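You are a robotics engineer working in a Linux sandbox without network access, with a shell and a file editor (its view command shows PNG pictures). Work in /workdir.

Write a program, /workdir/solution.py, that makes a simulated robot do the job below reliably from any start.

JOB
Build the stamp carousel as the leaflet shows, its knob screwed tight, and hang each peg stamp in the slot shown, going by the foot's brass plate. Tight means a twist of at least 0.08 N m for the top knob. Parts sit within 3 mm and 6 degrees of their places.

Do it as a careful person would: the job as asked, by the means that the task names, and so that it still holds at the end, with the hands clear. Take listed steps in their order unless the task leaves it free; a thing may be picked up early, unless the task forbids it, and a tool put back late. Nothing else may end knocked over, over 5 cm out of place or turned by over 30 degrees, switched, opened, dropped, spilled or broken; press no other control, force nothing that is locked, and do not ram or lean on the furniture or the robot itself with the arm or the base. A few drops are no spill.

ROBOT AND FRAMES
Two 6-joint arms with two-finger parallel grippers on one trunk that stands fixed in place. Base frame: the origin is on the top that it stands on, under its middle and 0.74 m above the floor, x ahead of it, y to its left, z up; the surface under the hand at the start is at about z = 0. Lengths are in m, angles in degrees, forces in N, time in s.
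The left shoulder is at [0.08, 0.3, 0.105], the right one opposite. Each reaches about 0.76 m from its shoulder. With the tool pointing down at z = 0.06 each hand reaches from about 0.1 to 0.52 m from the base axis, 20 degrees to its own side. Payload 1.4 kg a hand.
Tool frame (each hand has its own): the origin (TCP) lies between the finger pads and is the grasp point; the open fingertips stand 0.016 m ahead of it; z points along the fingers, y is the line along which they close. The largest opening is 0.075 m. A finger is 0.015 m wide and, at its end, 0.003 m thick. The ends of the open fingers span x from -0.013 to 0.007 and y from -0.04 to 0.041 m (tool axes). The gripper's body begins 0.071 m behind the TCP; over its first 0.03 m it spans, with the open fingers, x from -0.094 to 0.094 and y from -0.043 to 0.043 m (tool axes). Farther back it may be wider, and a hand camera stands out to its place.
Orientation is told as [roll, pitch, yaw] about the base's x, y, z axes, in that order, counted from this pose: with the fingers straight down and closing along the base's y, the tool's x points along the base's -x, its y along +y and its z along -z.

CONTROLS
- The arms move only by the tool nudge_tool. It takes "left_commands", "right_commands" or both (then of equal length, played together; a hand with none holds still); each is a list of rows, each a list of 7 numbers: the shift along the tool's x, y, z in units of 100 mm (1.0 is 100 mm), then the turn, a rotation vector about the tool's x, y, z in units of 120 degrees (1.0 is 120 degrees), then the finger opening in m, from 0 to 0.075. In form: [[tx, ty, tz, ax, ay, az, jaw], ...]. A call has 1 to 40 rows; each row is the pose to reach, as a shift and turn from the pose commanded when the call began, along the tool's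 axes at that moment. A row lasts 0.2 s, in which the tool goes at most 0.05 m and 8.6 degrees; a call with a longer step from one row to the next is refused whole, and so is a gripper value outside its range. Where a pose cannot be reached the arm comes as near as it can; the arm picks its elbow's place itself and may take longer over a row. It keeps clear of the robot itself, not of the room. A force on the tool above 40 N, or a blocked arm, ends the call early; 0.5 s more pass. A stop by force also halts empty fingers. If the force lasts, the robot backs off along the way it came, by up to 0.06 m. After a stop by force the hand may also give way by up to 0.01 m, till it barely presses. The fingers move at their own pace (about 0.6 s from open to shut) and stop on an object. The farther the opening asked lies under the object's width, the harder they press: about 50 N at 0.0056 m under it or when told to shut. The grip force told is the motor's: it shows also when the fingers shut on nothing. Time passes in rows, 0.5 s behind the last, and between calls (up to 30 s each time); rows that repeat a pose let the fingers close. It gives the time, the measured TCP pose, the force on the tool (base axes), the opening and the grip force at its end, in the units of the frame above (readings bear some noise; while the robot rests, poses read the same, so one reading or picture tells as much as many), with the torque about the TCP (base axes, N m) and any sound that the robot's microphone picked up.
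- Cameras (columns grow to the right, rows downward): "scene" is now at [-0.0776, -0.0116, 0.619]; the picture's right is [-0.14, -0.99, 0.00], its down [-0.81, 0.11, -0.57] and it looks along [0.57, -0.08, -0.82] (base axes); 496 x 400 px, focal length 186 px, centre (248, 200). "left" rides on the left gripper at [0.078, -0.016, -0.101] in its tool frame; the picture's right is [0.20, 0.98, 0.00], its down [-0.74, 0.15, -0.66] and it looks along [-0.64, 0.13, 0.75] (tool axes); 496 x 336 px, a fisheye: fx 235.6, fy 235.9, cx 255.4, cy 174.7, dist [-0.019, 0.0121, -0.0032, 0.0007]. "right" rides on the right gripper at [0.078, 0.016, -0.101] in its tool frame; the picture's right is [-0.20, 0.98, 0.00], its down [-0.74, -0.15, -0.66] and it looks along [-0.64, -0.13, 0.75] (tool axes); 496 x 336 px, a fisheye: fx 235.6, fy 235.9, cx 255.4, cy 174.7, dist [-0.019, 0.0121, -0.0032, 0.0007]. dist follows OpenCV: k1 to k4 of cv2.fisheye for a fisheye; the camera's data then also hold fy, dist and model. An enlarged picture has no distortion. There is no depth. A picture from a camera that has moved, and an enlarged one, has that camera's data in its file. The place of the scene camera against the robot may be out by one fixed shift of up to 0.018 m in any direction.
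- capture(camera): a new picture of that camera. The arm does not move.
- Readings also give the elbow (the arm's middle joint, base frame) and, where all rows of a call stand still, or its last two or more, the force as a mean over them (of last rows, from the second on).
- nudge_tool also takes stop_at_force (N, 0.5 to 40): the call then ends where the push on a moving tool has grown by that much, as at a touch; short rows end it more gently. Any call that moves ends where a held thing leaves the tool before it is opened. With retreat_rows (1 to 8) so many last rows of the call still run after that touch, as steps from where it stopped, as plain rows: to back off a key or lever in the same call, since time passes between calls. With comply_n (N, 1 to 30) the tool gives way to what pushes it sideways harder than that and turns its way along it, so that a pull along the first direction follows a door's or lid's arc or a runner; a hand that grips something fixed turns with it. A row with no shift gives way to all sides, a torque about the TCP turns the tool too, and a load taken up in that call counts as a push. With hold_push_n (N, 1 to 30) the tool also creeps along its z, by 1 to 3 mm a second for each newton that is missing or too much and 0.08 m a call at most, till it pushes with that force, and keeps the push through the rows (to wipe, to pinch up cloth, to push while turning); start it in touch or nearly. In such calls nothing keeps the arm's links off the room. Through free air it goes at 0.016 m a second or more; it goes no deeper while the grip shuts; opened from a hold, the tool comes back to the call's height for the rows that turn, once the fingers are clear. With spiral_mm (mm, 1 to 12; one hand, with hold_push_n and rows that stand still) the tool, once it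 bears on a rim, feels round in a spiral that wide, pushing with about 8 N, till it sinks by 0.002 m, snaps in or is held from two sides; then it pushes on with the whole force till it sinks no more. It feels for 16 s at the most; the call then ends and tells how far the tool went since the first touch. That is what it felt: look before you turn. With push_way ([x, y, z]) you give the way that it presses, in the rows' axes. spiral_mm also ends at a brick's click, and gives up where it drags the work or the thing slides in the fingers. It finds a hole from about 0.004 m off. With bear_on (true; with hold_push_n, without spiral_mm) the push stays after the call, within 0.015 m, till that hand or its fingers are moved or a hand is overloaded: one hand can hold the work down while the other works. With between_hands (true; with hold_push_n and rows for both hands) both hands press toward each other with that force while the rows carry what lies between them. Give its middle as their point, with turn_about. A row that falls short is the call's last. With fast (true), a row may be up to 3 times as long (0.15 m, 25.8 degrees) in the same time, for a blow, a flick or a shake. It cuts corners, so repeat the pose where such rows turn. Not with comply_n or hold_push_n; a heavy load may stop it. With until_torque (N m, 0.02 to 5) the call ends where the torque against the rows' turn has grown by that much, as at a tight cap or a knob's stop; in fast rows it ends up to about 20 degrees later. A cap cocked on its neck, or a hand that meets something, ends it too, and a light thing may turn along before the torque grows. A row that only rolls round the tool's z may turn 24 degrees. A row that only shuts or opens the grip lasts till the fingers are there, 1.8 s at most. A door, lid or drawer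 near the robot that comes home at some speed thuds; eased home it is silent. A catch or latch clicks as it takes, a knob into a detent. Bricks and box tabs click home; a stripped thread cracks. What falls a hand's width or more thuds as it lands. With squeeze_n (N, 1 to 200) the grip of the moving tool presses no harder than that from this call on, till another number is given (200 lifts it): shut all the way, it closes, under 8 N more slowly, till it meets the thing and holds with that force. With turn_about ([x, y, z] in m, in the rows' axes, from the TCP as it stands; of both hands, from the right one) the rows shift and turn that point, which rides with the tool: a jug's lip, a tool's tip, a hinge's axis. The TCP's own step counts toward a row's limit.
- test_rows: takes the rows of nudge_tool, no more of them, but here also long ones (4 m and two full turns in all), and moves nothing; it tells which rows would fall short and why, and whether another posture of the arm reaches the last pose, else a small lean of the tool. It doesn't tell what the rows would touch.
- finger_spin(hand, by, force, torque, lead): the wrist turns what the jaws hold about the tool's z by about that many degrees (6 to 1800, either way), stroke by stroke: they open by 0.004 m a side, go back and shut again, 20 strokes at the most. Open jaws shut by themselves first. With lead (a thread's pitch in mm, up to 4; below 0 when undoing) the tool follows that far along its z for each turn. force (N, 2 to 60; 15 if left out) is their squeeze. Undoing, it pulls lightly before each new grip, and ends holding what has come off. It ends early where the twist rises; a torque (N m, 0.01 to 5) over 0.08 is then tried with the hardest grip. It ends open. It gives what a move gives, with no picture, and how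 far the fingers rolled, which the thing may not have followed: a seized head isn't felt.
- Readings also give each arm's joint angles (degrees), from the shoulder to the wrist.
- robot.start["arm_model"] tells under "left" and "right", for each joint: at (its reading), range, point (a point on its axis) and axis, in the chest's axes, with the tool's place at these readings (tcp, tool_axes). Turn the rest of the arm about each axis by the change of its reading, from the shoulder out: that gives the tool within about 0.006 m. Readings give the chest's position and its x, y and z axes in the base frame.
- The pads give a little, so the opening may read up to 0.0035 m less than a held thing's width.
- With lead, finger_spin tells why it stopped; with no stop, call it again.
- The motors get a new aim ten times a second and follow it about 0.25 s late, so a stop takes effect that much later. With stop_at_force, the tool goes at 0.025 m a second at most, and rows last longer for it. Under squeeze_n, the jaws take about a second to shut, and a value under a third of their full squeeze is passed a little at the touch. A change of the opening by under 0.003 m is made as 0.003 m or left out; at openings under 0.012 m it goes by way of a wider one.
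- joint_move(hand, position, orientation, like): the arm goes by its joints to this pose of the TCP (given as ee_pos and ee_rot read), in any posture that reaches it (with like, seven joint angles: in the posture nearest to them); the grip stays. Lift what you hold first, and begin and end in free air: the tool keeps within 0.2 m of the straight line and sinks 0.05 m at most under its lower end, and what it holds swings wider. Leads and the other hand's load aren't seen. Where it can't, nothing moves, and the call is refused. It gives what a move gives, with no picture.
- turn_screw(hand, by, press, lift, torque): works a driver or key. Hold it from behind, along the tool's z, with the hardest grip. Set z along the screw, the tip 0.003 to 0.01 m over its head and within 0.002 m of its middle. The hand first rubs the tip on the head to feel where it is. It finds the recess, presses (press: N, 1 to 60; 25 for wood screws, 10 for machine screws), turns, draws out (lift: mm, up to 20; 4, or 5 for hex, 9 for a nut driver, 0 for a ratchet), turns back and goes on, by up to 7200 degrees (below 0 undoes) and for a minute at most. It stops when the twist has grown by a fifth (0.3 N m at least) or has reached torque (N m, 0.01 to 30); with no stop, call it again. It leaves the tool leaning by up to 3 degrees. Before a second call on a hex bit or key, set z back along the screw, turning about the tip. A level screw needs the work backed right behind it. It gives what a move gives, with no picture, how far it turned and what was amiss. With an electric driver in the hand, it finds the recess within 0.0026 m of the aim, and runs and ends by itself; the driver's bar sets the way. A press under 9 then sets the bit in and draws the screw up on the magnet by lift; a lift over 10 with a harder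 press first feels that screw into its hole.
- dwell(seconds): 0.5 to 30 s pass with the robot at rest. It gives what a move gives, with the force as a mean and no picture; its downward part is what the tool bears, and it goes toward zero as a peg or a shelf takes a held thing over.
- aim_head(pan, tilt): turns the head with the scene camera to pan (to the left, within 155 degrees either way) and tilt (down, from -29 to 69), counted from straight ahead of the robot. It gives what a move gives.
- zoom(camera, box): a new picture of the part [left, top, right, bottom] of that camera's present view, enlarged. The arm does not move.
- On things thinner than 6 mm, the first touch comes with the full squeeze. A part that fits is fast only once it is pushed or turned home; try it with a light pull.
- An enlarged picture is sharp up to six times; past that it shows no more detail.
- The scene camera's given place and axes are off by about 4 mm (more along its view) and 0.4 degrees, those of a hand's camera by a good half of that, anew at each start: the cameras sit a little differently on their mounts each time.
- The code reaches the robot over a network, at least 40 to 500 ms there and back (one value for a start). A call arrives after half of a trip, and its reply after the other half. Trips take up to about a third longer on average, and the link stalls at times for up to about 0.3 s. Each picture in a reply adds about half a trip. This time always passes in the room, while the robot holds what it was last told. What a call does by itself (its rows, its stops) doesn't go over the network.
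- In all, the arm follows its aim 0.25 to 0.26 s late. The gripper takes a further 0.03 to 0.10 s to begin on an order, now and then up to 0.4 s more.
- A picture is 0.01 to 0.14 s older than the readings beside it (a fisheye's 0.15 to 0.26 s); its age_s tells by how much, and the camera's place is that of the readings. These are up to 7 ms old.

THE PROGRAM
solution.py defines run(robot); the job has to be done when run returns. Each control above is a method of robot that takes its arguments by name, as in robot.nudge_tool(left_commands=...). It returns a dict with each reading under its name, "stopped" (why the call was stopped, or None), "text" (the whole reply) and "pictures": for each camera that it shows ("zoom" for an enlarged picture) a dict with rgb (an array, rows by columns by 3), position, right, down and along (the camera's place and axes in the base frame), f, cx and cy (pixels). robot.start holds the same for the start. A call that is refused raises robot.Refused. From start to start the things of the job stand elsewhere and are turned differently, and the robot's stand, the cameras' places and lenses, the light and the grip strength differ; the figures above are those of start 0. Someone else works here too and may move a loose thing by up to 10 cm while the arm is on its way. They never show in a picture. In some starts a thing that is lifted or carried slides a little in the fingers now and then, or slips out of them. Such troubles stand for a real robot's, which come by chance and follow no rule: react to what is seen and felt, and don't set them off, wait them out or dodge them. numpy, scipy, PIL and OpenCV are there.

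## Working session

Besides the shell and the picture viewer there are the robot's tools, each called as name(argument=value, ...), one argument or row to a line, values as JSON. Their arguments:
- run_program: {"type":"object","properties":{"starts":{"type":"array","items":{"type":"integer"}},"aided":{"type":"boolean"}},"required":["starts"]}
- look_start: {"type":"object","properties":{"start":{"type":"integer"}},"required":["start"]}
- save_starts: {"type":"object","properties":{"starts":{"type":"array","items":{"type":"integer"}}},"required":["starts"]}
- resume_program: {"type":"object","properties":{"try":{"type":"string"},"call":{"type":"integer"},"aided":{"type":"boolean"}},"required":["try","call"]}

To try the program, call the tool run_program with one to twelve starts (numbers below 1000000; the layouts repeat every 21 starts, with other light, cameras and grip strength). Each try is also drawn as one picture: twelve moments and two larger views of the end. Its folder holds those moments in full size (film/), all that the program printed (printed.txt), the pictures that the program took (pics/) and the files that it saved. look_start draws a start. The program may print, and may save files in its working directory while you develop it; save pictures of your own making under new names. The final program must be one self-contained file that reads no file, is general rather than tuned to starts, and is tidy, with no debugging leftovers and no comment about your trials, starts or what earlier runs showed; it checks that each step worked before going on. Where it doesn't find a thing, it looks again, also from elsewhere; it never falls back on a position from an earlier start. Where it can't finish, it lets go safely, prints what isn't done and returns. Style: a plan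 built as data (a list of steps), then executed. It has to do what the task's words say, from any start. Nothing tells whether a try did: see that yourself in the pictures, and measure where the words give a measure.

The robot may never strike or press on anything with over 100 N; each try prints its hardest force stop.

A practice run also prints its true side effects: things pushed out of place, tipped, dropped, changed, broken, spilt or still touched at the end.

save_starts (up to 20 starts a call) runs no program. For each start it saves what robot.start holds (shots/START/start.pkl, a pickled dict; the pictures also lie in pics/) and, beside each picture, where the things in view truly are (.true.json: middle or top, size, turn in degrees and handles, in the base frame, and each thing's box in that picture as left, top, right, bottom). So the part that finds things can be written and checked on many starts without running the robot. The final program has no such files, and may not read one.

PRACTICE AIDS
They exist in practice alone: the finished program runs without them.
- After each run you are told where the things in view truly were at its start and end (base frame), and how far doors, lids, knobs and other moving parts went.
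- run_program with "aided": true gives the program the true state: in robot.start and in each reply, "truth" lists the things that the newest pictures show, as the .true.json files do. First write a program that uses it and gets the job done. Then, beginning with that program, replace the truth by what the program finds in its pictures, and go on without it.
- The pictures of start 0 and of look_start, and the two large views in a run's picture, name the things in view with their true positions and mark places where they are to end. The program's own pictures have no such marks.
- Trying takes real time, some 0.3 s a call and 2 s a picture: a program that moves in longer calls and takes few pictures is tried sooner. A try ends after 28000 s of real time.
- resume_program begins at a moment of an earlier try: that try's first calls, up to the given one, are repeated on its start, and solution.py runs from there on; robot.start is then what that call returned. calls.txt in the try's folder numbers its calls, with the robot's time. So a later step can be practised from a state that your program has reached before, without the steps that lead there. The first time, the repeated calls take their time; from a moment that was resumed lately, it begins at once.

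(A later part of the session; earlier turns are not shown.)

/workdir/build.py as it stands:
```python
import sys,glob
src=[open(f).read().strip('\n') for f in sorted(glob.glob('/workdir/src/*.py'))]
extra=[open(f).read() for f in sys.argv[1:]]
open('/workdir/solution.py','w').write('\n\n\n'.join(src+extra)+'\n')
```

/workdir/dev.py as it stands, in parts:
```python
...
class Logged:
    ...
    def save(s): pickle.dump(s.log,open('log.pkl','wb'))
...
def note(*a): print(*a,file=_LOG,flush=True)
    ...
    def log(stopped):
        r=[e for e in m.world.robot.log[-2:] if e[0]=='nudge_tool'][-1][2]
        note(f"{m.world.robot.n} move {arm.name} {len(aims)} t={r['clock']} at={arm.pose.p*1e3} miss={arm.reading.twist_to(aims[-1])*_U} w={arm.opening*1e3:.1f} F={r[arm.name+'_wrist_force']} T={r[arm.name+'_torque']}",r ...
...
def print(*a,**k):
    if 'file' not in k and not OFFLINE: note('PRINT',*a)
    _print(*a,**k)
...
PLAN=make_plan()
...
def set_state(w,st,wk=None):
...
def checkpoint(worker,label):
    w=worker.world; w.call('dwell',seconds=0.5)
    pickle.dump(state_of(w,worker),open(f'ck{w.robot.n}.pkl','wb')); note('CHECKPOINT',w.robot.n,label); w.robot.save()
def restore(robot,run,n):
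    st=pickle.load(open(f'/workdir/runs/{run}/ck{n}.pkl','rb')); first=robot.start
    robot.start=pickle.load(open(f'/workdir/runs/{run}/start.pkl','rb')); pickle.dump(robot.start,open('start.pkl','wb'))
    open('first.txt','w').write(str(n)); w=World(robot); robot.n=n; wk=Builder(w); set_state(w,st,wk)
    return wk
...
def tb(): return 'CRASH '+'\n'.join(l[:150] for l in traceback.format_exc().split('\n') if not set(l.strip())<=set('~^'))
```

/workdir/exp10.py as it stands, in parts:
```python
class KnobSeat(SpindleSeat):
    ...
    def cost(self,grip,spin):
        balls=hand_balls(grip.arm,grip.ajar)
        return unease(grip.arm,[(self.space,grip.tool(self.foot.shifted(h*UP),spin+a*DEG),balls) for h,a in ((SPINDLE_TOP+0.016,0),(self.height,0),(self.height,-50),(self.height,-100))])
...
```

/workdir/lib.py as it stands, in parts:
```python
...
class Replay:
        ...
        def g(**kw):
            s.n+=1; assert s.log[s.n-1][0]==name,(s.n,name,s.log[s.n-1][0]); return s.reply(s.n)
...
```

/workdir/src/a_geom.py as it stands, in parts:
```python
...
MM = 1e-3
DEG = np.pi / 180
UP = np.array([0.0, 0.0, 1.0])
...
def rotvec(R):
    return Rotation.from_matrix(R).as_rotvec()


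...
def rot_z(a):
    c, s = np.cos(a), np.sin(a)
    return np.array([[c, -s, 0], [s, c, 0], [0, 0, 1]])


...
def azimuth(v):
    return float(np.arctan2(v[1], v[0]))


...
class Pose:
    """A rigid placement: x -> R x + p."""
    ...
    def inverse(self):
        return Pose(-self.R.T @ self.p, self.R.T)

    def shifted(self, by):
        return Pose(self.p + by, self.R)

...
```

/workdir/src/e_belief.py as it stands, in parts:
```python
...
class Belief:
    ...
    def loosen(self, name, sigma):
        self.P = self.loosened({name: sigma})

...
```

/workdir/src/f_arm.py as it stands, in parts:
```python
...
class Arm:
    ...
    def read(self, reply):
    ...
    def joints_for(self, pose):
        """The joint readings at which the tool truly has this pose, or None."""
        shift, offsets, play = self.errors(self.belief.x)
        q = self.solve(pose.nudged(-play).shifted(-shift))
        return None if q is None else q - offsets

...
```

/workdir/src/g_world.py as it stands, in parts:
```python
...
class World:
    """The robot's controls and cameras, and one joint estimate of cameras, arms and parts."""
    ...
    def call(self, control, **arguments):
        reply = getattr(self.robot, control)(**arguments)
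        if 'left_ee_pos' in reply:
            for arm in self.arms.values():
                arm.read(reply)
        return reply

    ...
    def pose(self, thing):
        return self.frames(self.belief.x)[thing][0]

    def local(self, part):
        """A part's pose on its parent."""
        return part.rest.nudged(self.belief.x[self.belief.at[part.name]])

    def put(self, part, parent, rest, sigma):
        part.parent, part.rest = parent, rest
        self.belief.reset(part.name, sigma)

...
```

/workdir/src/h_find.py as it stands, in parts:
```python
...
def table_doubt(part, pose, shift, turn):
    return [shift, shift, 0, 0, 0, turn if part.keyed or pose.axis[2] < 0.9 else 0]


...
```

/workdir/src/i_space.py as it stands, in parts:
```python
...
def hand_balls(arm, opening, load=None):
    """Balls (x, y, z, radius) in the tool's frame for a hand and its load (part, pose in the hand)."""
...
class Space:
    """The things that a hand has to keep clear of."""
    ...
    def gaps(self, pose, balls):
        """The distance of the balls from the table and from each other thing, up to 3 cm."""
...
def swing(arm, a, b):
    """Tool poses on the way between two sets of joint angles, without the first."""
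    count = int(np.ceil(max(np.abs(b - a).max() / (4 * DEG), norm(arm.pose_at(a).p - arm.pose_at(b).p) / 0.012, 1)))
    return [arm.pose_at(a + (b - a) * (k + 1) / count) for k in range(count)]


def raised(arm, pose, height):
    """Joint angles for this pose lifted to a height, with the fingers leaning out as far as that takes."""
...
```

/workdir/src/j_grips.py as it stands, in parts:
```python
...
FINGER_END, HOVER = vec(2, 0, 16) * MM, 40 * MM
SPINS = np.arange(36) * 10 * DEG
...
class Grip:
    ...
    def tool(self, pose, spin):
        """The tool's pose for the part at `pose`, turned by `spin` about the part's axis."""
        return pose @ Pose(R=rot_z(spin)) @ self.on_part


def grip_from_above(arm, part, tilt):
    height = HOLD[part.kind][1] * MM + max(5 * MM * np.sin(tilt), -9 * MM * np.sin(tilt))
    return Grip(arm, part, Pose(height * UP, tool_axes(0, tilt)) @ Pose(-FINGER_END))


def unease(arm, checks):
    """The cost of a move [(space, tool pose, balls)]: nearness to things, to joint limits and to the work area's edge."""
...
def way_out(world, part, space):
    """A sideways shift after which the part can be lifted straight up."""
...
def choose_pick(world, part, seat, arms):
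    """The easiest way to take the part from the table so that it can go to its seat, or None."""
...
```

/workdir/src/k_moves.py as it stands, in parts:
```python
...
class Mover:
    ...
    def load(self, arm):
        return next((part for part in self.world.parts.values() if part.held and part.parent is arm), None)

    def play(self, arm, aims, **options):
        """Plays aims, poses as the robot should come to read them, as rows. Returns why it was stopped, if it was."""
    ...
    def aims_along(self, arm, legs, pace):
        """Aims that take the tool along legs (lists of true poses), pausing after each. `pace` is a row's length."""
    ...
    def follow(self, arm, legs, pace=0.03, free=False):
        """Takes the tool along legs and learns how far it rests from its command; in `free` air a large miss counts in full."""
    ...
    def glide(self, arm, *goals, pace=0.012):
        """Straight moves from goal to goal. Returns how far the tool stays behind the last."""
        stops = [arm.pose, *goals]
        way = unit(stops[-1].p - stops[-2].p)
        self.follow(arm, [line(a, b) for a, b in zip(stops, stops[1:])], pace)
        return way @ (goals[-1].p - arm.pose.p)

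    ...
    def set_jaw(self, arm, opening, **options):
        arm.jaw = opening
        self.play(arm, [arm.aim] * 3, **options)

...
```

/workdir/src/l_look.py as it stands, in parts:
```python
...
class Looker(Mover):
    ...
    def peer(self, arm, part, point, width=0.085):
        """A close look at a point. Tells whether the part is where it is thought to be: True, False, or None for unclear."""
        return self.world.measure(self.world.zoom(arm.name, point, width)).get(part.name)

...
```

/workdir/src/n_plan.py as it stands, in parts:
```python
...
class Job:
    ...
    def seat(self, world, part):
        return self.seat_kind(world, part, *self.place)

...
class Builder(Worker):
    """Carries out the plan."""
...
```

View /workdir/v.png

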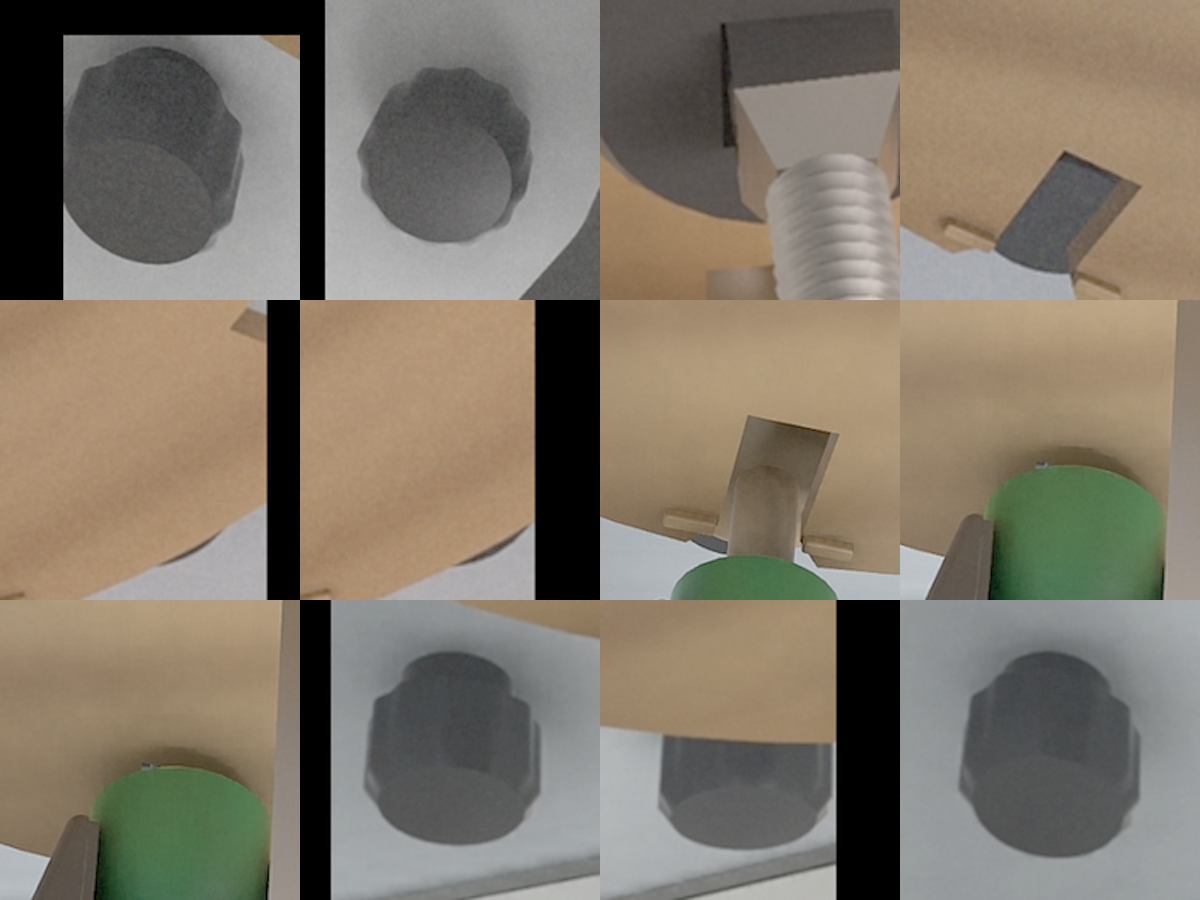

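```bash
cd /workdir && cat > t24.py <<'EOF'
exec(open('lib.py').read())
exec(open('exp10.py').read())
for run,n in (('015_start1',211),('015_start0',470)):
    R=Replay(run); w=World(R); st=pickle.load(open(f'runs/{run}/ck{n}.pkl','rb')); set_state(w,st)
    part=w.parts['knob']; seat=KnobSeat(w,part,0.136); space=Space(w,[part]); pose=w.pose(part)
    print(run,pose.p,way_out(w,part,space))
    f=lambda c:'.' if c==np.inf else str(min(9,int(c/4)))
    for arm in w.arms.values():
        for tilt in (6,14,22,26,34):
            grip=grip_from_above(arm,part,tilt*DEG); spread=hand_balls(arm,grip.wide)
            print(arm.name[0],'%2d'%tilt,''.join(f(unease(arm,[(space,grip.tool(pose,s).shifted(up*UP),spread) for up in (0,0.012,0.025,HOVER)])) for s in SPINS),''.join(f(seat.cost(grip,s)) for s in SPINS))
EOF
python3 t24.py
```

```text
015_start1 [0.44 0.02 0.  ] [0. 0. 0.]
l  6 ...343.............................. ....................................
l 14 .................................... ....................................
l 22 .................................... ................000.................
l 26 .................................... ................0001................
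l 34 .................................... ...............10000................
r  6 .................................... ....................................
r 14 .................................... ....................................
r 22 .................................... ..........................11........
r 26 .................................... ..........................00........
r 34 .................................... .........................1000.......
015_start0 [0.47 0.04 0.  ] [0. 0. 0.]
l  6 .................................... ....................................
l 14 ...112...................10000001... ................11..................
l 22 ....01...................0000000.... ................0000................
l 26 ....01...................0000000.... ................0000................
l 34 ....13...................0000012.... ................00000...............
r  6 .................................... ....................................
r 14 .................................... ....................................
r 22 .....211............................ ...........................1........
r 26 ......1111.......................... ...........................01.......
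r 34 ......21111......................... ..........................100.......
```

```bash
cd /workdir && cat t19.py; cat t12.py | head -40; python3 - <<'EOF'
import json
d=json.load(open('/workdir/shots/3/pics/000_scene.true.json')); print(d.keys(), len(d['things']))
for c in ('left','right'):
    d=json.load(open(f'/workdir/shots/3/pics/000_{c}.true.json')); print([t['name'] for t in d['things']])
EOF
```

```text
exec(open('lib.py').read())
class Fake:
    def __init__(s,st): s.start=pickle.load(open(f'shots/{st}/start.pkl','rb'))
for st in map(int,sys.argv[1:]):
    w=World(Fake(st)); T=truth(st); k=Builder(w)
    for n,p in T.items(): w.put(w.parts[n],None,p if w.parts[n].keyed else Pose(p.p),np.zeros(6))
    w.fence=fence_around([p.p[:2] for p in T.values()]+[(0.3,-0.33)]); out=[]; t0=time.time()
    for step in make_plan():
        waiting=[j for j in step if j.choices[0] in T]
        while waiting:
            job=k.next_job(waiting); waiting.remove(job); part=k.part_for(job); seat=job.seat(w,part)
            for b in set(seat.blockers()):
                s=next(spare_seats(w,b)); p=choose_pick(w,b,s,k.arms); out.append(f'[{b.name}->{s.home.p[:2]} {p and round(p.cost)}]'); w.put(b,None,s.home,np.zeros(6))
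            seat=job.seat(w,part); p=choose_pick(w,part,seat,k.arms)
            out.append(f'{part.name}:NONE' if not p else f'{part.name[:4]}:{p.arm.name[0]}{p.grip.tilt/DEG:.0f},c{p.cost:.0f}'+'out'*int(p.way_out.any()))
            w.put(part,seat.parent,seat.home,np.zeros(6))
    print(st,'%.0fs'%(time.time()-t0),' '.join(out),flush=True)
exec(open('lib.py').read())
for st in sys.argv[1:]:
    r=Replay(f'009_start{st}'); w=World(r); r.n=2; w.call('nudge_tool'); w.capture('scene'); s=w.panorama()
    t=time.time(); F=Finder(w,s); out=[]
    F.find(list(w.parts.values()))
    for k,sc in F.scores.items():
        sc=sorted(sc)[::-1]+[0,0]
        if sc[0]<0.8 or sc[1]>0.45 and k not in('collar1','sleeve1'): out.append('%s %.2f/%.2f'%(k,sc[0],sc[1]))
    T=truth(st); E={k:min(((w.pose(w.parts[k]).p-T[j].p)[:2]*1e3 for j in T if j[:5]==k[:5]),key=norm) for k in T if w.parts[k].known}
    m=np.median(list(E.values()),0)
    print(st,'%.1fs'%(time.time()-t),out,'missing',[p.name for p in w.parts.values() if not p.known],'off',m,'max',max((round(norm(e-m),1),k) for k,e in E.items()),
      'yaw',[round(wrap(azimuth(w.pose(w.parts[k]).R[:,0])-azimuth(T[k].R[:,0]),per*DEG)/DEG,1) for k,per in(('foot',360),('lwheel',45),('swheel',90)) if w.parts[k].known],w.belief.x[:6]*U,np.sqrt(np.diag(w.belief.P))[:6]*U)
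    cv2.imwrite(f'pics/f{st}.png',overlay(w,s,label=True))
dict_keys(['time_s', 'things']) 16
['carousel foot', 'brass collar', 'spindle sleeve', 'large slotted wheel', 'spindle sleeve', 'small slotted wheel', 'brass collar', 'large red peg stamp', 'large orange peg stamp', 'large yellow peg stamp', 'large green peg stamp', 'large teal peg stamp', 'large blue peg stamp', 'large purple peg stamp', 'large pink peg stamp', 'small white peg stamp']
['carousel foot', 'brass collar', 'spindle sleeve', 'large slotted wheel', 'spindle sleeve', 'small slotted wheel', 'brass collar', 'large red peg stamp', 'large orange peg stamp', 'large yellow peg stamp', 'large green peg stamp', 'large teal peg stamp', 'large blue peg stamp', 'large purple peg stamp', 'large pink peg stamp', 'small white peg stamp']
```

```bash
cd /workdir && sed -i "s/'015_start1',211/'015_start0',470/" exp10.py && python3 build.py dev.py exp10.py
```

```text
(no output)
```

resume_program(
  try="015_start0",
  call=470,
)

```text
start 0: the program ran to its end; ended at 787 s after 23 calls; force stops 0; side effects: rack knob is still touched; picture: runs/017_start0/film.png
truly, at the start (base frame, m): carousel foot middle [0.327, 0.029, 0.073], turned -89.0 degrees; brass collar middle [0.494, 0.284, 0.004], turned -178.0 degrees; spindle sleeve middle [0.445, 0.148, 0.018], turned -152.0 degrees; large slotted wheel middle [0.417, -0.214, 0.009], turned -84.0 degrees; spindle sleeve middle [0.414, 0.102, 0.018], turned 164.0 degrees; small slotted wheel middle [0.175, -0.101, 0.009], turned -64.0 degrees; brass collar middle [0.399, 0.263, 0.004], turned -164.0 degrees; large red peg stamp middle [0.181, 0.091, 0.027], turned -163.0 degrees; large orange peg stamp middle [0.335, 0.23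, 0.027], turned -166.0 degrees; large yellow peg stamp middle [0.191, 0.216, 0.027], turned -179.0 degrees; large green peg stamp middle [0.34, 0.122, 0.027], turned -167.0 degrees; large teal peg stamp middle [0.273, 0.153, 0.027], turned -179.0 degrees; large blue peg stamp middle [0.352, 0.177, 0.027], turned 171.0 degrees; large purple peg stamp middle [0.275, 0.259, 0.027], turned 169.0 degrees; large pink peg stamp middle [0.33, 0.279, 0.027], turned 178.0 degrees; small white peg stamp middle [0.286, -0.186, 0.024], turned 172.0 degrees
truly, at the end (base frame, m): carousel foot middle [0.327, 0.03, 0.073], turned -89.0 degrees; brass collar middle [0.327, 0.029, 0.132], turned 123.0 degrees; large slotted wheel middle [0.327, 0.029, 0.065], turned -89.0 degrees; small slotted wheel middle [0.327, 0.029, 0.119], turned -90.0 degrees; large red peg stamp middle [0.267, 0.003, 0.053], turned 150.0 degrees; large orange peg stamp middle [0.302, -0.032, 0.053], turned 103.0 degrees; large yellow peg stamp middle [0.353, -0.032, 0.053], turned 115.0 degrees; large green peg stamp middle [0.387, 0.006, 0.053], turned -168.0 degrees; large teal peg stamp middle [0.387, 0.056, 0.053], turned -126.0 degrees; large purple peg stamp middle [0.3, 0.089, 0.053], turned 114.0 degrees; large pink peg stamp middle [0.266, 0.054, 0.053], turned 157.0 degrees; small white peg stamp middle [0.289, 0.03, 0.109], turned 153.0 degrees; small black peg stamp middle [0.327, -0.009, 0.109], turned -130.0 degrees; small grey peg stamp middle [0.364, 0.029, 0.109], turned -166.0 degrees; small brown peg stamp middle [0.327, 0.067, 0.109], turned -69.0 degrees; top knob middle [0.327, 0.03, 0.154], turned 169.0 degrees
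```

```bash
cd /workdir && cat runs/017_start0/dev.txt | sed 's/  */ /g' | cut -c1-300; python3 mont.py v.png 4 0.7 $(ls runs/017_start0/m/*.jpg | tail -8)
```

```text
===== knob left tilt 26 spin 290 cost 2.0 at [474.1 39.5 0. ] out [0. 0. 0.]
471 move left 12 t=752.6 at=[471.7 45.4 76.5] miss=[ 0.8 -0.9 0.6 -0.1 -0.4 -0.3] w=41.7 F=[1.5, -1.2, 0.5] T=[0.02, -0.03, -0.01] 
472 see left full n=173 low=yellow:0.56/8,sleeve2:0.34/10 dtool=[ 0.8 1.2 -0.2 0.2 0.2 0.1]
473 move left 7 t=755.6 at=[471.6 43.1 44.4] miss=[ 0.5 0.9 -2. 0.1 -0. -0.1] w=41.7 F=[-0.3, 0.0, 1.1] T=[-0.05, -0.03, 0.02] 
474 see left zoom n=70 low= dtool=[ 0.4 -0.2 -0. -0.1 -0. -0. ]
475 move left 5 t=757.6 at=[472.1 44.4 25.7] miss=[-0. -0.2 0.7 0. -0.1 0. ] w=41.7 F=[-2.1, 0.9, -0.9] T=[-0.02, 0.02, 0.06] 
476 move left 3 t=759.7 at=[472.4 44.3 25.7] miss=[ 0.1 0.7 0.4 0. -0. 0. ] w=25.0 F=[-1.1, -0.5, 0.0] T=[0.03, 0.0, 0.01] 
477 move left 6 t=761.7 at=[472.7 43.8 64.6] miss=[-0.5 0.3 1.2 -0.1 -0.1 0. ] w=25.0 F=[-0.1, 0.2, -0.3] T=[0.0, -0.03, 0.02] 
turn 250.00000000000003
478 move left 20 t=766.5 at=[327.1 30.3 187.4] miss=[-0.3 -0.2 0.4 0.1 -0.3 0.4] w=25.0 F=[2.0, -1.7, 0.3] T=[0.01, 0.0, -0.01] 
479 see left full n=145 low=purple:0.64/10 dtool=[-0.8 -1. -0.4 0.1 0.2 -0.2] held knob 1.00/12 off=[-0.1 0.1 -0.2 0.1 -0.4 -0. ] onfoot=[ 1.3 1.2 161.4] lean=[-0.1 -0.1] sd=1.1
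480 see left zoom n=265 low=foot:0.59/8,collar2:0.60/86 dtool=[ 0.1 -0.1 -0.2 0. -0. -0. ] held knob 0.98/42 off=[ 0.3 0.1 -0.9 -0.6 0.5 0.3] onfoot=[ 1.7 1.2 161.6] lean=[-0.9 0.7] sd=0.5
481 move left 3 t=769.1 at=[327.9 30.5 175.5] miss=[ 0. 0.5 0.6 0. 0.1 -0. ] w=25.0 F=[0.3, -1.1, 0.5] T=[0.03, 0.01, 0.0] 
482 see left zoom n=247 low=grey:0.64/7,collar2:0.62/82 dtool=[-0.1 0.2 -0.2 0.1 0. -0. ] held knob 0.93/38 off=[ 0.2 0.1 -1. -0.7 0.4 0.4] onfoot=[ -0. 0.1 150.4] lean=[0.2 0.2] sd=0.5
483 see left zoom n=255 low=collar2:0.62/82 dtool=[ 0. 0. -0.1 0. -0. 0. ] held knob 0.93/38 off=[ 0.2 0. -1. -0.8 0.2 0.5] onfoot=[ -0.1 0.2 150.3] lean=[0.4 0.3] sd=0.5
CHECKPOINT 484 over stud
485 move left 7 t=773.5 at=[327.9 31.3 170.2] miss=[ 0.1 -0.3 -3.1 0.1 0.5 0. ] w=25.0 F=[-2.1, 0.8, 1.8] T=[0.01, -0.03, 0.0] 
lag 0.003231614834646097
486 see left zoom n=220 low=collar2:0.57/72 dtool=[ 0.1 -0.1 0.8 -0. -0. -0. ] held knob 0.77/34 off=[ 0.4 -0. -1. -0.8 -0.2 0.6] onfoot=[ -0.2 -0.2 146. ] lean=[ 1. -0.] sd=0.5
487 move left 6 t=776.3 at=[327.4 31.5 167.5] miss=[ 0.9 -0.4 -5.5 0.7 0.3 0.4] w=25.0 F=[-2.1, -0.5, 11.6] T=[0.12, 0.0, 0.02] 
lag 0.005426243095988396
488 see left zoom n=209 low=collar2:0.48/61 dtool=[-0. -0.2 0.4 -0. -0. -0. ] held knob 0.78/33 off=[ 0.2 0.1 -1. -0.9 -0.6 0.7] onfoot=[ 0.6 -0.1 143. ] lean=[ 0.7 -0.7] sd=0.5
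489 move left 16 t=781.1 at=[332.3 35.5 166.5] miss=[ 1.5 0.1 -5.1 0.1 -0.1 -0.7] w=25.0 F=[-1.4, 2.5, 8.3] T=[-0.04, -0.1, 0.02] 
stop None
clock: 781.1
left_ee_pos: [0.3251, 0.0307, 0.1717]
left_ee_rot: [-1.7, -28.8, -96.8]
left_wrist_force: [-1.4, 2.5, 8.3]
left_mean force: [-2.06, 2.78, 8.37]
left_torque: [-0.04, -0.1, 0.02]
left_grip_width: 0.025
left_finger_force: 24.5
left_joint angles: [39.7, 15.6, 0.0, 76.5, 72.7, 65.1, -54.1]
left_elbow: [0.13, 0.2419, 0.359]
right_ee_pos: [0.2149, -0.3561, 0.2459]
right_ee_rot: [3.6, -33.1, -14.9]
right_wrist_force: [-0.3, -0.1, -0.3]
right_mean force: [-0.05, -0.48, -0.03]
right_torque: [-0.03, -0.01, -0.02]
right_grip_width: 0.0257
right_finger_force: 0.0
right_joint angles: [-27.4, -34.4, 0.0, 102.0, 80.7, 79.7, -10.6]
right_elbow: [-0.0551, -0.24, 0.3231]
left joints allow a turn about the tool's z of: [60.0, -180.0]
chest position: [0.0, -0.0001, 0.105]
chest axes: [[1.0, 0.0, 0.0001], [0.0, 1.0, 0.0], [-0.0001, 0.0, 1.0]]
head pan, tilt: [-0.1, 55.0]
490 see left zoom n=180 low=white:0.58/41,collar2:0.43/59 dtool=[ 0.7 0.4 1.5 -0.1 -0. -0. ] held knob 0.88/29 off=[ 0.6 0.1 -1.2 -1. -0.4 0.9] onfoot=[ 0.1 -1.4 143. ] lean=[ 0.3 -0.1] sd=0.5
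491 move left 9 t=784.8 at=[333.5 36.8 170.2] miss=[-0.3 -2.3 4.8 -1. -0.3 -0.4] w=25.0 F=[-0.8, 1.1, -10.1] T=[-0.06, -0.18, -0.03] 
pull lag 0.005125177607477615
492 see left zoom n=170 low=swheel:0.62/79,white:0.44/37,collar2:0.44/60 dtool=[-0.4 -0.1 -0.9 0.1 0.1 0.1] held knob 0.84/36 off=[ 0.5 0.1 -0.9 -1.5 -1.4 1. ] onfoot=[ 0.2 -2.5 144.1] lean=[0.1 0.1] sd=0.5
CHECKPOINT 493 pulled
```

View /workdir/v.png

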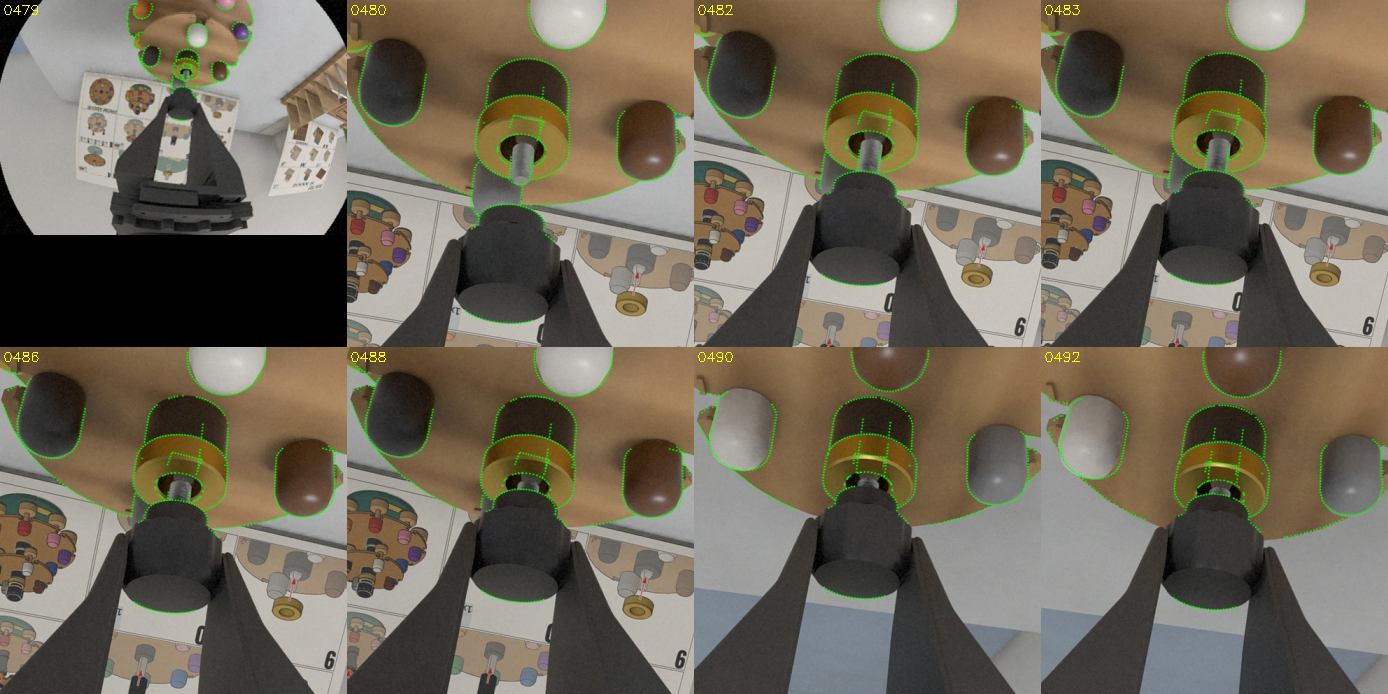

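```bash
cd /workdir
cat > exp11.py <<'EOF'
def run(robot):
    robot=Logged(robot)
    try:
        k=restore(robot,'017_start0',493); w=k.world; part=w.parts['knob']; foot=w.foot; arm=w.arms['left']
        grip=grip_from_above(arm,part,26*DEG); first=250*DEG
        k.glide(arm,arm.pose.shifted(-0.001*UP))
        k.set_jaw(arm,grip.wide); w.put(part,foot,Pose(0.1425*UP),[0.2*MM,0.2*MM,1*MM,0,0,0])
        here=w.pose(part).inverse()@arm.pose; spin=azimuth(here.R[:,1])-azimuth(grip.on_part.R[:,1]); note('spin',spin/DEG)
        def goal(a): return grip.tool(w.pose(part),spin+a*DEG)
        for i in range(40):
            k.follow(arm,[[goal(a) for a in range(0,111,5)]])
            if i%3==0:
                w.belief.loosen('knob',[0,0,1*MM,0,0,0]); w.belief.loosen('foot',table_doubt(foot,Pose(),0.5*MM,0.5*DEG))
                k.peer(arm,part,w.pose(part).p); note('height',w.local(part).p*1e3,'foot',w.pose(foot).p*1e3,azimuth(w.pose(foot).R[:,0])/DEG)
            k.set_jaw(arm,0.0,squeeze_n=25)
            aims=k.aims_along(arm,[[goal(a) for a in range(105,-1,-5)]],0.01)
            stop=k.play(arm,aims,until_torque=0.15)
            if stop:
                note(robot.log[-1][2]['text'][:400]); r=w.call('dwell',seconds=1); note(r['left_torque'])
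                k.peer(arm,part,w.pose(part).p); note('height',w.local(part).p*1e3,'foot',w.pose(foot).p*1e3,azimuth(w.pose(foot).R[:,0])/DEG)
                break
            k.set_jaw(arm,grip.wide)
        checkpoint(k,'stopped')
    except Exception: note(tb())
    finally: robot.save()
EOF
python3 build.py dev.py exp11.py
```

```text
(no output)
```

resume_program(
  try="017_start0",
  call=493,
)

```text
start 0: the program ran to its end; ended at 1024 s after 87 calls; force stops 0; side effects: rack knob is still touched; picture: runs/018_start0/film.png
truly, at the start (base frame, m): carousel foot middle [0.327, 0.029, 0.073], turned -89.0 degrees; brass collar middle [0.494, 0.284, 0.004], turned -178.0 degrees; spindle sleeve middle [0.445, 0.148, 0.018], turned -152.0 degrees; large slotted wheel middle [0.417, -0.214, 0.009], turned -84.0 degrees; spindle sleeve middle [0.414, 0.102, 0.018], turned 164.0 degrees; small slotted wheel middle [0.175, -0.101, 0.009], turned -64.0 degrees; brass collar middle [0.399, 0.263, 0.004], turned -164.0 degrees; large red peg stamp middle [0.181, 0.091, 0.027], turned -163.0 degrees; large orange peg stamp middle [0.335, 0.23, 0.027], turned -166.0 degrees; large yellow peg stamp middle [0.191, 0.216, 0.027], turned -179.0 degrees; large green peg stamp middle [0.34, 0.122, 0.027], turned -167.0 degrees; large teal peg stamp middle [0.273, 0.153, 0.027], turned -179.0 degrees; large blue peg stamp middle [0.352, 0.177, 0.027], turned 171.0 degrees; large purple peg stamp middle [0.275, 0.259, 0.027], turned 169.0 degrees; large pink peg stamp middle [0.33, 0.279, 0.027], turned 178.0 degrees; small white peg stamp middle [0.286, -0.186, 0.024], turned 172.0 degrees
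truly, at the end (base frame, m): carousel foot middle [0.327, 0.03, 0.073], turned -91.0 degrees; brass collar middle [0.327, 0.029, 0.132], turned 122.0 degrees; large slotted wheel middle [0.327, 0.03, 0.065], turned -90.0 degrees; small slotted wheel middle [0.327, 0.03, 0.119], turned -91.0 degrees; large red peg stamp middle [0.267, 0.005, 0.053], turned 149.0 degrees; large orange peg stamp middle [0.302, -0.031, 0.053], turned 102.0 degrees; large yellow peg stamp middle [0.352, -0.032, 0.053], turned 113.0 degrees; large green peg stamp middle [0.387, 0.004, 0.053], turned -169.0 degrees; large teal peg stamp middle [0.388, 0.055, 0.053], turned -127.0 degrees; large blue peg stamp middle [0.353, 0.09, 0.053], turned 88.0 degrees; large purple peg stamp middle [0.302, 0.09, 0.053], turned 113.0 degrees; large pink peg stamp middle [0.267, 0.055, 0.053], turned 155.0 degrees; small white peg stamp middle [0.289, 0.031, 0.109], turned 152.0 degrees; small black peg stamp middle [0.326, -0.009, 0.109], turned -131.0 degrees; small grey peg stamp middle [0.364, 0.028, 0.109], turned -167.0 degrees; small brown peg stamp middle [0.329, 0.067, 0.109], turned -70.0 degrees
```

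```bash
cd /workdir && cat runs/018_start0/dev.txt | sed 's/  */ /g' | grep -v "w=41\|move left 3 \| see " | cut -c1-260
```

```text
spin 80.96470171676877
height [ 0.2 -0.1 142.7] foot [332.1 31.2 0. ] -178.07662364866886
499 move left 17 t=801.4 at=[332.7 36.9 168.4] miss=[-0.4 0. 1.3 -0.7 -0. -0.7] w=24.6 F=[-1.5, 1.0, -3.6] T=[-0.04, -0.02, 0.05] 
501 move left 17 t=807.1 at=[327.1 28.9 169.4] miss=[-0.3 1.3 -0.2 0.1 -0. -0.1] w=40.6 F=[-0.6, 0.8, -0.5] T=[-0.01, 0.02, -0.01] 
503 move left 17 t=813.4 at=[332.8 37.1 168.6] miss=[-0.2 -0.6 0.7 -0.8 0.1 -0.3] w=24.2 F=[-2.0, 0.8, -2.0] T=[-0.03, -0.11, 0.01] 
507 move left 17 t=825.2 at=[332.8 37.4 168.1] miss=[-0.3 -0.9 1.1 -0.4 -0.1 -0.3] w=25.0 F=[-1.8, 0.4, -2.2] T=[-0.06, -0.04, 0.03] 
height [ 0.2 -0.1 141.9] foot [332.1 31.4 0. ] -178.2467361446851
512 move left 17 t=837.9 at=[332.7 37.7 168.1] miss=[-0.1 -0.8 0.5 -0.3 0.2 -1. ] w=25.0 F=[-1.2, 0.3, 0.1] T=[0.0, 0.14, 0.01] 
516 move left 17 t=849.5 at=[332.9 37.7 167.2] miss=[-0.4 -1. 1.2 -0.5 0.1 -0.2] w=24.6 F=[-1.8, -0.1, -2.3] T=[-0.06, -0.06, -0.01] 
520 move left 17 t=861.2 at=[332.8 37.1 167.2] miss=[-0.2 -0.4 1.2 -0.4 0.2 -0.2] w=25.0 F=[-1.1, 0.1, -2.1] T=[-0.1, -0.04, 0.02] 
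height [ 0.3 -0.1 141. ] foot [332. 31.5 0. ] -178.14444566533837
525 move left 17 t=873.9 at=[332.5 36.9 167. ] miss=[-0.1 0. 0.8 -0.3 -0.1 -0.5] w=24.6 F=[-2.3, 0.8, -3.7] T=[-0.04, -0.09, 0.03] 
529 move left 17 t=885.5 at=[332.5 37. 166.8] miss=[-0.1 -0.2 0.6 -0.2 0. -0.7] w=24.6 F=[-0.3, 0.9, -3.7] T=[0.02, -0.01, 0.01] 
533 move left 17 t=897.2 at=[332.7 37.3 166.1] miss=[-0.3 -0.5 1.4 -0.3 0.3 -0.4] w=25.0 F=[-1.0, 0.6, -3.6] T=[-0.02, 0.01, -0.02] 
height [ 0.4 -0.1 140.1] foot [331.9 31.6 0. ] -178.29772297487227
538 move left 17 t=909.9 at=[332.8 37.2 165.9] miss=[-0.7 -0.3 1.1 -0.2 -0. -0.5] w=24.6 F=[-1.4, 1.1, -2.2] T=[0.02, 0.02, 0.08] 
542 move left 17 t=922.0 at=[332.7 37.8 165.2] miss=[-0.5 -0.9 1.4 -0.3 0.1 -0.8] w=24.6 F=[0.3, -0.6, -0.2] T=[0.05, 0.02, 0.01] 
546 move left 17 t=933.9 at=[332.6 37.3 166.1] miss=[-0.4 -0.4 0.5 -0.4 0.1 -0.4] w=25.0 F=[-1.2, 0.7, 0.0] T=[-0.06, -0.02, 0.01] 
height [ 0.4 -0.1 139.2] foot [331.8 31.5 0. ] -178.20445124614787
551 move left 17 t=946.5 at=[332.8 37.7 165.7] miss=[-0.8 -0.9 0.4 -0.3 0.2 -0.6] w=24.2 F=[-0.8, 0.3, -1.5] T=[-0.03, 0.1, -0.01] 
555 move left 17 t=958.4 at=[332.7 38.3 165.1] miss=[-0.6 -1.5 0.7 -0.3 0.3 -0.8] w=25.0 F=[-0.9, 1.3, -1.5] T=[-0.01, -0.03, -0.01] 
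559 move left 17 t=970.2 at=[332.8 37.8 164.8] miss=[-0.7 -1. 1. -0.4 -0. -0.3] w=25.0 F=[-1.5, 0.8, -1.5] T=[-0.03, -0.07, 0.0] 
height [ 0.4 -0.2 138.3] foot [331.8 31.5 0. ] -178.1745407989224
564 move left 17 t=983.1 at=[332.8 37.9 164.2] miss=[-0.8 -1.1 0.9 -0.4 0.1 -0.5] w=24.2 F=[-1.2, -0.5, -3.6] T=[-0.03, -0.09, 0.02] 
568 move left 17 t=994.8 at=[333. 38. 164.2] miss=[-1. -1.2 0.6 -0.2 0.1 -0.5] w=25.0 F=[-1.5, 0.3, -1.3] T=[0.02, -0.11, 0.0] 
572 move left 17 t=1006.5 at=[332.7 37.3 164.1] miss=[-0.7 -0.5 0.8 -0.5 0.2 -0.5] w=25.0 F=[-0.3, 0.0, -3.8] T=[-0.06, 0.02, 0.01] 
height [ 0.4 -0.2 137.4] foot [331.8 31.5 0. ] -178.1921138681798
577 move left 17 t=1019.4 at=[330.9 37.1 164.5] miss=[ 1.3 -0.6 -0.1 -0.6 -1. -16.6] w=24.2 F=[0.8, -0.5, 2.2] T=[0.08, 0.16, -0.11] stopped in row 14 (left hand): the torque grew by the amount asked; the commanded pose is now the measured one 
clock: 1019.4
left_ee_pos: [0.3234, 0.0327, 0.1697]
left_ee_rot: [-1.3, -28.7, -81.3]
left_wrist_force: [0.8, -0.5, 2.2]
left_torque: [0.08, 0.16, -0.11]
left_grip_width: 0.0242
left_finger_force: 24.9
left_joint angles: [40.9, 10.6, 0.0, 83.8, 63.7, 70.8, -37.0]
left_elbow: [0.112, 0.255, 0.3648]
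right_ee_pos: [0.2148, -0.3559, 0.2459]
right_ee_rot: [3.6, -33.1, -14.8]
right_wrist_force: [1.3, 0.
[0.05, 0.12, 0.02]
height [ 0.3 -0.3 137.1] foot [331.8 31.4 0. ] -178.60039548354675
CHECKPOINT 580 stopped
```

```bash
cd /workdir
cat > exp12.py <<'EOF'
def run(robot):
    robot=Logged(robot)
    try:
        k=restore(robot,'018_start0',580); w=k.world; part=w.parts['knob']; foot=w.foot; arm=w.arms['left']
        c=w.pose(part).p; p0=arm.pose
        def goal(a): return Pose(c)@Pose(R=rot_z(-a*DEG))@Pose(-c)@p0
        for a in (0,1,2,3,4,5,6,8,10,12):
            k.play(arm,k.aims_along(arm,[[goal(a)]],0.01)+[]); r=w.call('dwell',seconds=1)
            w.belief.loosen('foot',table_doubt(foot,Pose(),0.5*MM,1*DEG)); k.peer(arm,part,w.pose(part).p,0.12)
            note('A',a,'hand',-rotvec(arm.pose.R@p0.R.T)[2]/DEG,'T',r['left_torque'],'F',r['left_wrist_force'],'foot',azimuth(w.pose(foot).R[:,0])/DEG,r.get('sound'))
    except Exception: note(tb())
    finally: robot.save()
EOF
python3 build.py dev.py exp12.py
```

```text
(no output)
```

resume_program(
  try="018_start0",
  call=580,
)

```text
start 0: the program ran to its end; ended at 1063 s after 30 calls; force stops 0; side effects: rack knob is still touched; picture: runs/019_start0/film.png
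truly, at the start (base frame, m): carousel foot middle [0.327, 0.029, 0.073], turned -89.0 degrees; brass collar middle [0.494, 0.284, 0.004], turned -178.0 degrees; spindle sleeve middle [0.445, 0.148, 0.018], turned -152.0 degrees; large slotted wheel middle [0.417, -0.214, 0.009], turned -84.0 degrees; spindle sleeve middle [0.414, 0.102, 0.018], turned 164.0 degrees; small slotted wheel middle [0.175, -0.101, 0.009], turned -64.0 degrees; brass collar middle [0.399, 0.263, 0.004], turned -164.0 degrees; large red peg stamp middle [0.181, 0.091, 0.027], turned -163.0 degrees; large orange peg stamp middle [0.335, 0.23, 0.027], turned -166.0 degrees; large yellow peg stamp middle [0.191, 0.216, 0.027], turned -179.0 degrees; large green peg stamp middle [0.34, 0.122, 0.027], turned -167.0 degrees; large teal peg stamp middle [0.273, 0.153, 0.027], turned -179.0 degrees; large blue peg stamp middle [0.352, 0.177, 0.027], turned 171.0 degrees; large purple peg stamp middle [0.275, 0.259, 0.027], turned 169.0 degrees; large pink peg stamp middle [0.33, 0.279, 0.027], turned 178.0 degrees; small white peg stamp middle [0.286, -0.186, 0.024], turned 172.0 degrees
truly, at the end (base frame, m): carousel foot middle [0.329, 0.032, 0.073], turned -97.0 degrees; brass collar middle [0.329, 0.031, 0.132], turned 116.0 degrees; large slotted wheel middle [0.329, 0.031, 0.065], turned -96.0 degrees; small slotted wheel middle [0.329, 0.031, 0.119], turned -98.0 degrees; large red peg stamp middle [0.266, 0.013, 0.053], turned 143.0 degrees; large orange peg stamp middle [0.297, -0.026, 0.053], turned 96.0 degrees; large yellow peg stamp middle [0.347, -0.033, 0.053], turned 107.0 degrees; large green peg stamp middle [0.386, 0.0, 0.053], turned -176.0 degrees; large teal peg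 stamp middle [0.392, 0.05, 0.053], turned -134.0 degrees; large blue peg stamp middle [0.361, 0.088, 0.053], turned 82.0 degrees; large purple peg stamp middle [0.311, 0.094, 0.053], turned 106.0 degrees; large pink peg stamp middle [0.272, 0.063, 0.053], turned 149.0 degrees; small white peg stamp middle [0.292, 0.037, 0.109], turned 145.0 degrees; small black peg stamp middle [0.324, -0.007, 0.109], turned -137.0 degrees; small grey peg stamp middle [0.366, 0.026, 0.109], turned -173.0 degrees; small brown peg stamp middle [0.335, 0.068, 0.109], turned -77.0 degrees
```

```bash
cd /workdir && cat runs/019_start0/dev.txt | sed 's/  */ /g' | grep  "^A\|CRASH\|Error\|heard" | cut -c1-260
```

```text
A 0 hand -0.0058464558201413675 T [0.03, 0.09, 0.01] F [0.6, -0.5, 1.0] foot -179.09922522682152 None
A 1 hand 0.10571278918176762 T [-0.02, 0.02, 0.07] F [0.2, 0.4, -0.6] foot -179.1762001172778 None
A 2 hand 0.6803119698340812 T [-0.04, -0.05, 0.08] F [-0.7, 0.2, -1.2] foot -179.2324380820033 None
A 3 hand 1.2543935068413037 T [0.05, 0.15, 0.13] F [1.2, -0.9, 1.6] foot -179.72256267015186 None
A 4 hand 1.980550512163127 T [0.11, 0.13, 0.22] F [0.2, -1.2, 2.0] foot 179.76438546766806 None
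A 5 hand 3.173379545308347 T [0.02, 0.15, 0.12] F [1.4, -0.2, 2.4] foot 178.76544264348573 None
A 6 hand 3.7929178580823 T [0.05, 0.15, 0.24] F [0.7, -1.0, 1.9] foot 178.58871182536893 None
A 8 hand 6.008361386732754 T [-0.04, 0.0, 0.25] F [-0.7, 0.9, -0.8] foot 176.87873146613435 None
A 10 hand 7.6577807242574405 T [0.08, 0.2, 0.22] F [1.3, -0.6, 0.1] foot 175.67202255679177 None
A 12 hand 9.71358596559534 T [-0.09, -0.01, 0.22] F [-1.3, 0.7, -1.1] foot 174.14445253554354 None
```

```bash
cd /workdir
cp -r src src_old2; grep -n "CHECKPOINT\|PRINT\|=====" runs/015_start3/dev.txt | tail -22 | cut -c1-150
cat > t25.py <<'EOF'
exec(open('lib.py').read())
run='015_start3'; n=int(sys.argv[1])
R=Replay(run); w=World(R); k=Builder(w); set_state(w,pickle.load(open(f'runs/{run}/ck{n}.pkl','rb')))
part=w.parts['grey']; job=[j for s in PLAN for j in s if j.choices[0]=='grey'][0]
p=choose_pick(w,part,job.seat(w,part),k.arms); arm=p.arm; goal=p.grip.tool(w.pose(part),p.spin).shifted(HOVER*UP); sp=Space(w); balls=hand_balls(arm,p.grip.wide)
print(arm.name,p.grip.tilt/DEG,p.spin/DEG,p.cost,'from',arm.pose.p,arm.joints/DEG,'to',arm.joints_for(goal)/DEG, sp.gaps(goal,balls)[:4]*1e3)
for h in np.arange(0.08,0.32,0.03):
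    c=[arm.joints_for(arm.pose),raised(arm,arm.pose,h),raised(arm,goal,h),arm.joints_for(goal)]
    if any(q is None for q in c): print(h,[q is None for q in c]); continue
    print('%.2f'%h,[(lambda g:(round(g.min()*1e3),int(g.min(0).argmin())))(np.array([sp.gaps(x,balls) for x in swing(arm,a,b)])) for a,b in zip(c,c[1:])])
EOF
python3 t25.py $(grep CHECKPOINT runs/015_start3/dev.txt | grep brown | awk '{print $2}')
```

```text
398:CHECKPOINT 372 the small white stamp
399:===== brown right tilt 30 spin 10 cost 9.4 at [ 297.2 -259.9    0. ] out [0. 0. 0.]
419:PRINT the small brown stamp: brown is not seen in the fingers
432:PRINT the small brown stamp: brown is not seen in the fingers
448:PRINT the small brown stamp: a pose is out of reach
450:CHECKPOINT 419 the small brown stamp
451:===== grey right tilt 30 spin 330 cost 9.8 at [ 164.3 -246.5    0. ] out [0. 0. 0.]
452:PRINT the small grey stamp: there is no clear way
453:===== grey right tilt 30 spin 330 cost 9.8 at [ 164.3 -246.5    0. ] out [0. 0. 0.]
454:PRINT the small grey stamp: there is no clear way
455:===== grey right tilt 30 spin 330 cost 9.8 at [ 164.3 -246.5    0. ] out [0. 0. 0.]
456:PRINT the small grey stamp: there is no clear way
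457:===== grey right tilt 30 spin 330 cost 9.8 at [ 164.3 -246.5    0. ] out [0. 0. 0.]
458:PRINT the small grey stamp: there is no clear way
459:===== grey right tilt 30 spin 330 cost 9.8 at [ 164.3 -246.5    0. ] out [0. 0. 0.]
460:PRINT the small grey stamp: there is no clear way
461:===== grey right tilt 30 spin 330 cost 9.8 at [ 164.3 -246.5    0. ] out [0. 0. 0.]
462:PRINT the small grey stamp: there is no clear way
464:CHECKPOINT 420 the small grey stamp
465:===== black right tilt 30 spin 330 cost 8.5 at [ 207.4 -312.5    0. ] out [0. 0. 0.]
486:PRINT the small black stamp: black is not seen in its slot
488:CHECKPOINT 441 the small black stamp
right 29.999999999999996 330.0 9.813658844963847 from [0.34 0.07 0.14] [ 51.62  38.04  49.78  73.02  75.8  -30.42] to [ 51.19 -43.55 139.81  76.5  117.38  83.76] [30.   30.   30.   10.45]
0.08 [(3, 9), (-1, 5), (10, 3)]
0.11 [(3, 9), (-1, 6), (10, 3)]
0.14 [False, False, True, False]
0.16999999999999998 [False, False, True, False]
0.2 [False, False, True, False]
0.22999999999999998 [False, False, True, False]
0.26 [False, False, True, False]
0.29 [False, False, True, False]
```

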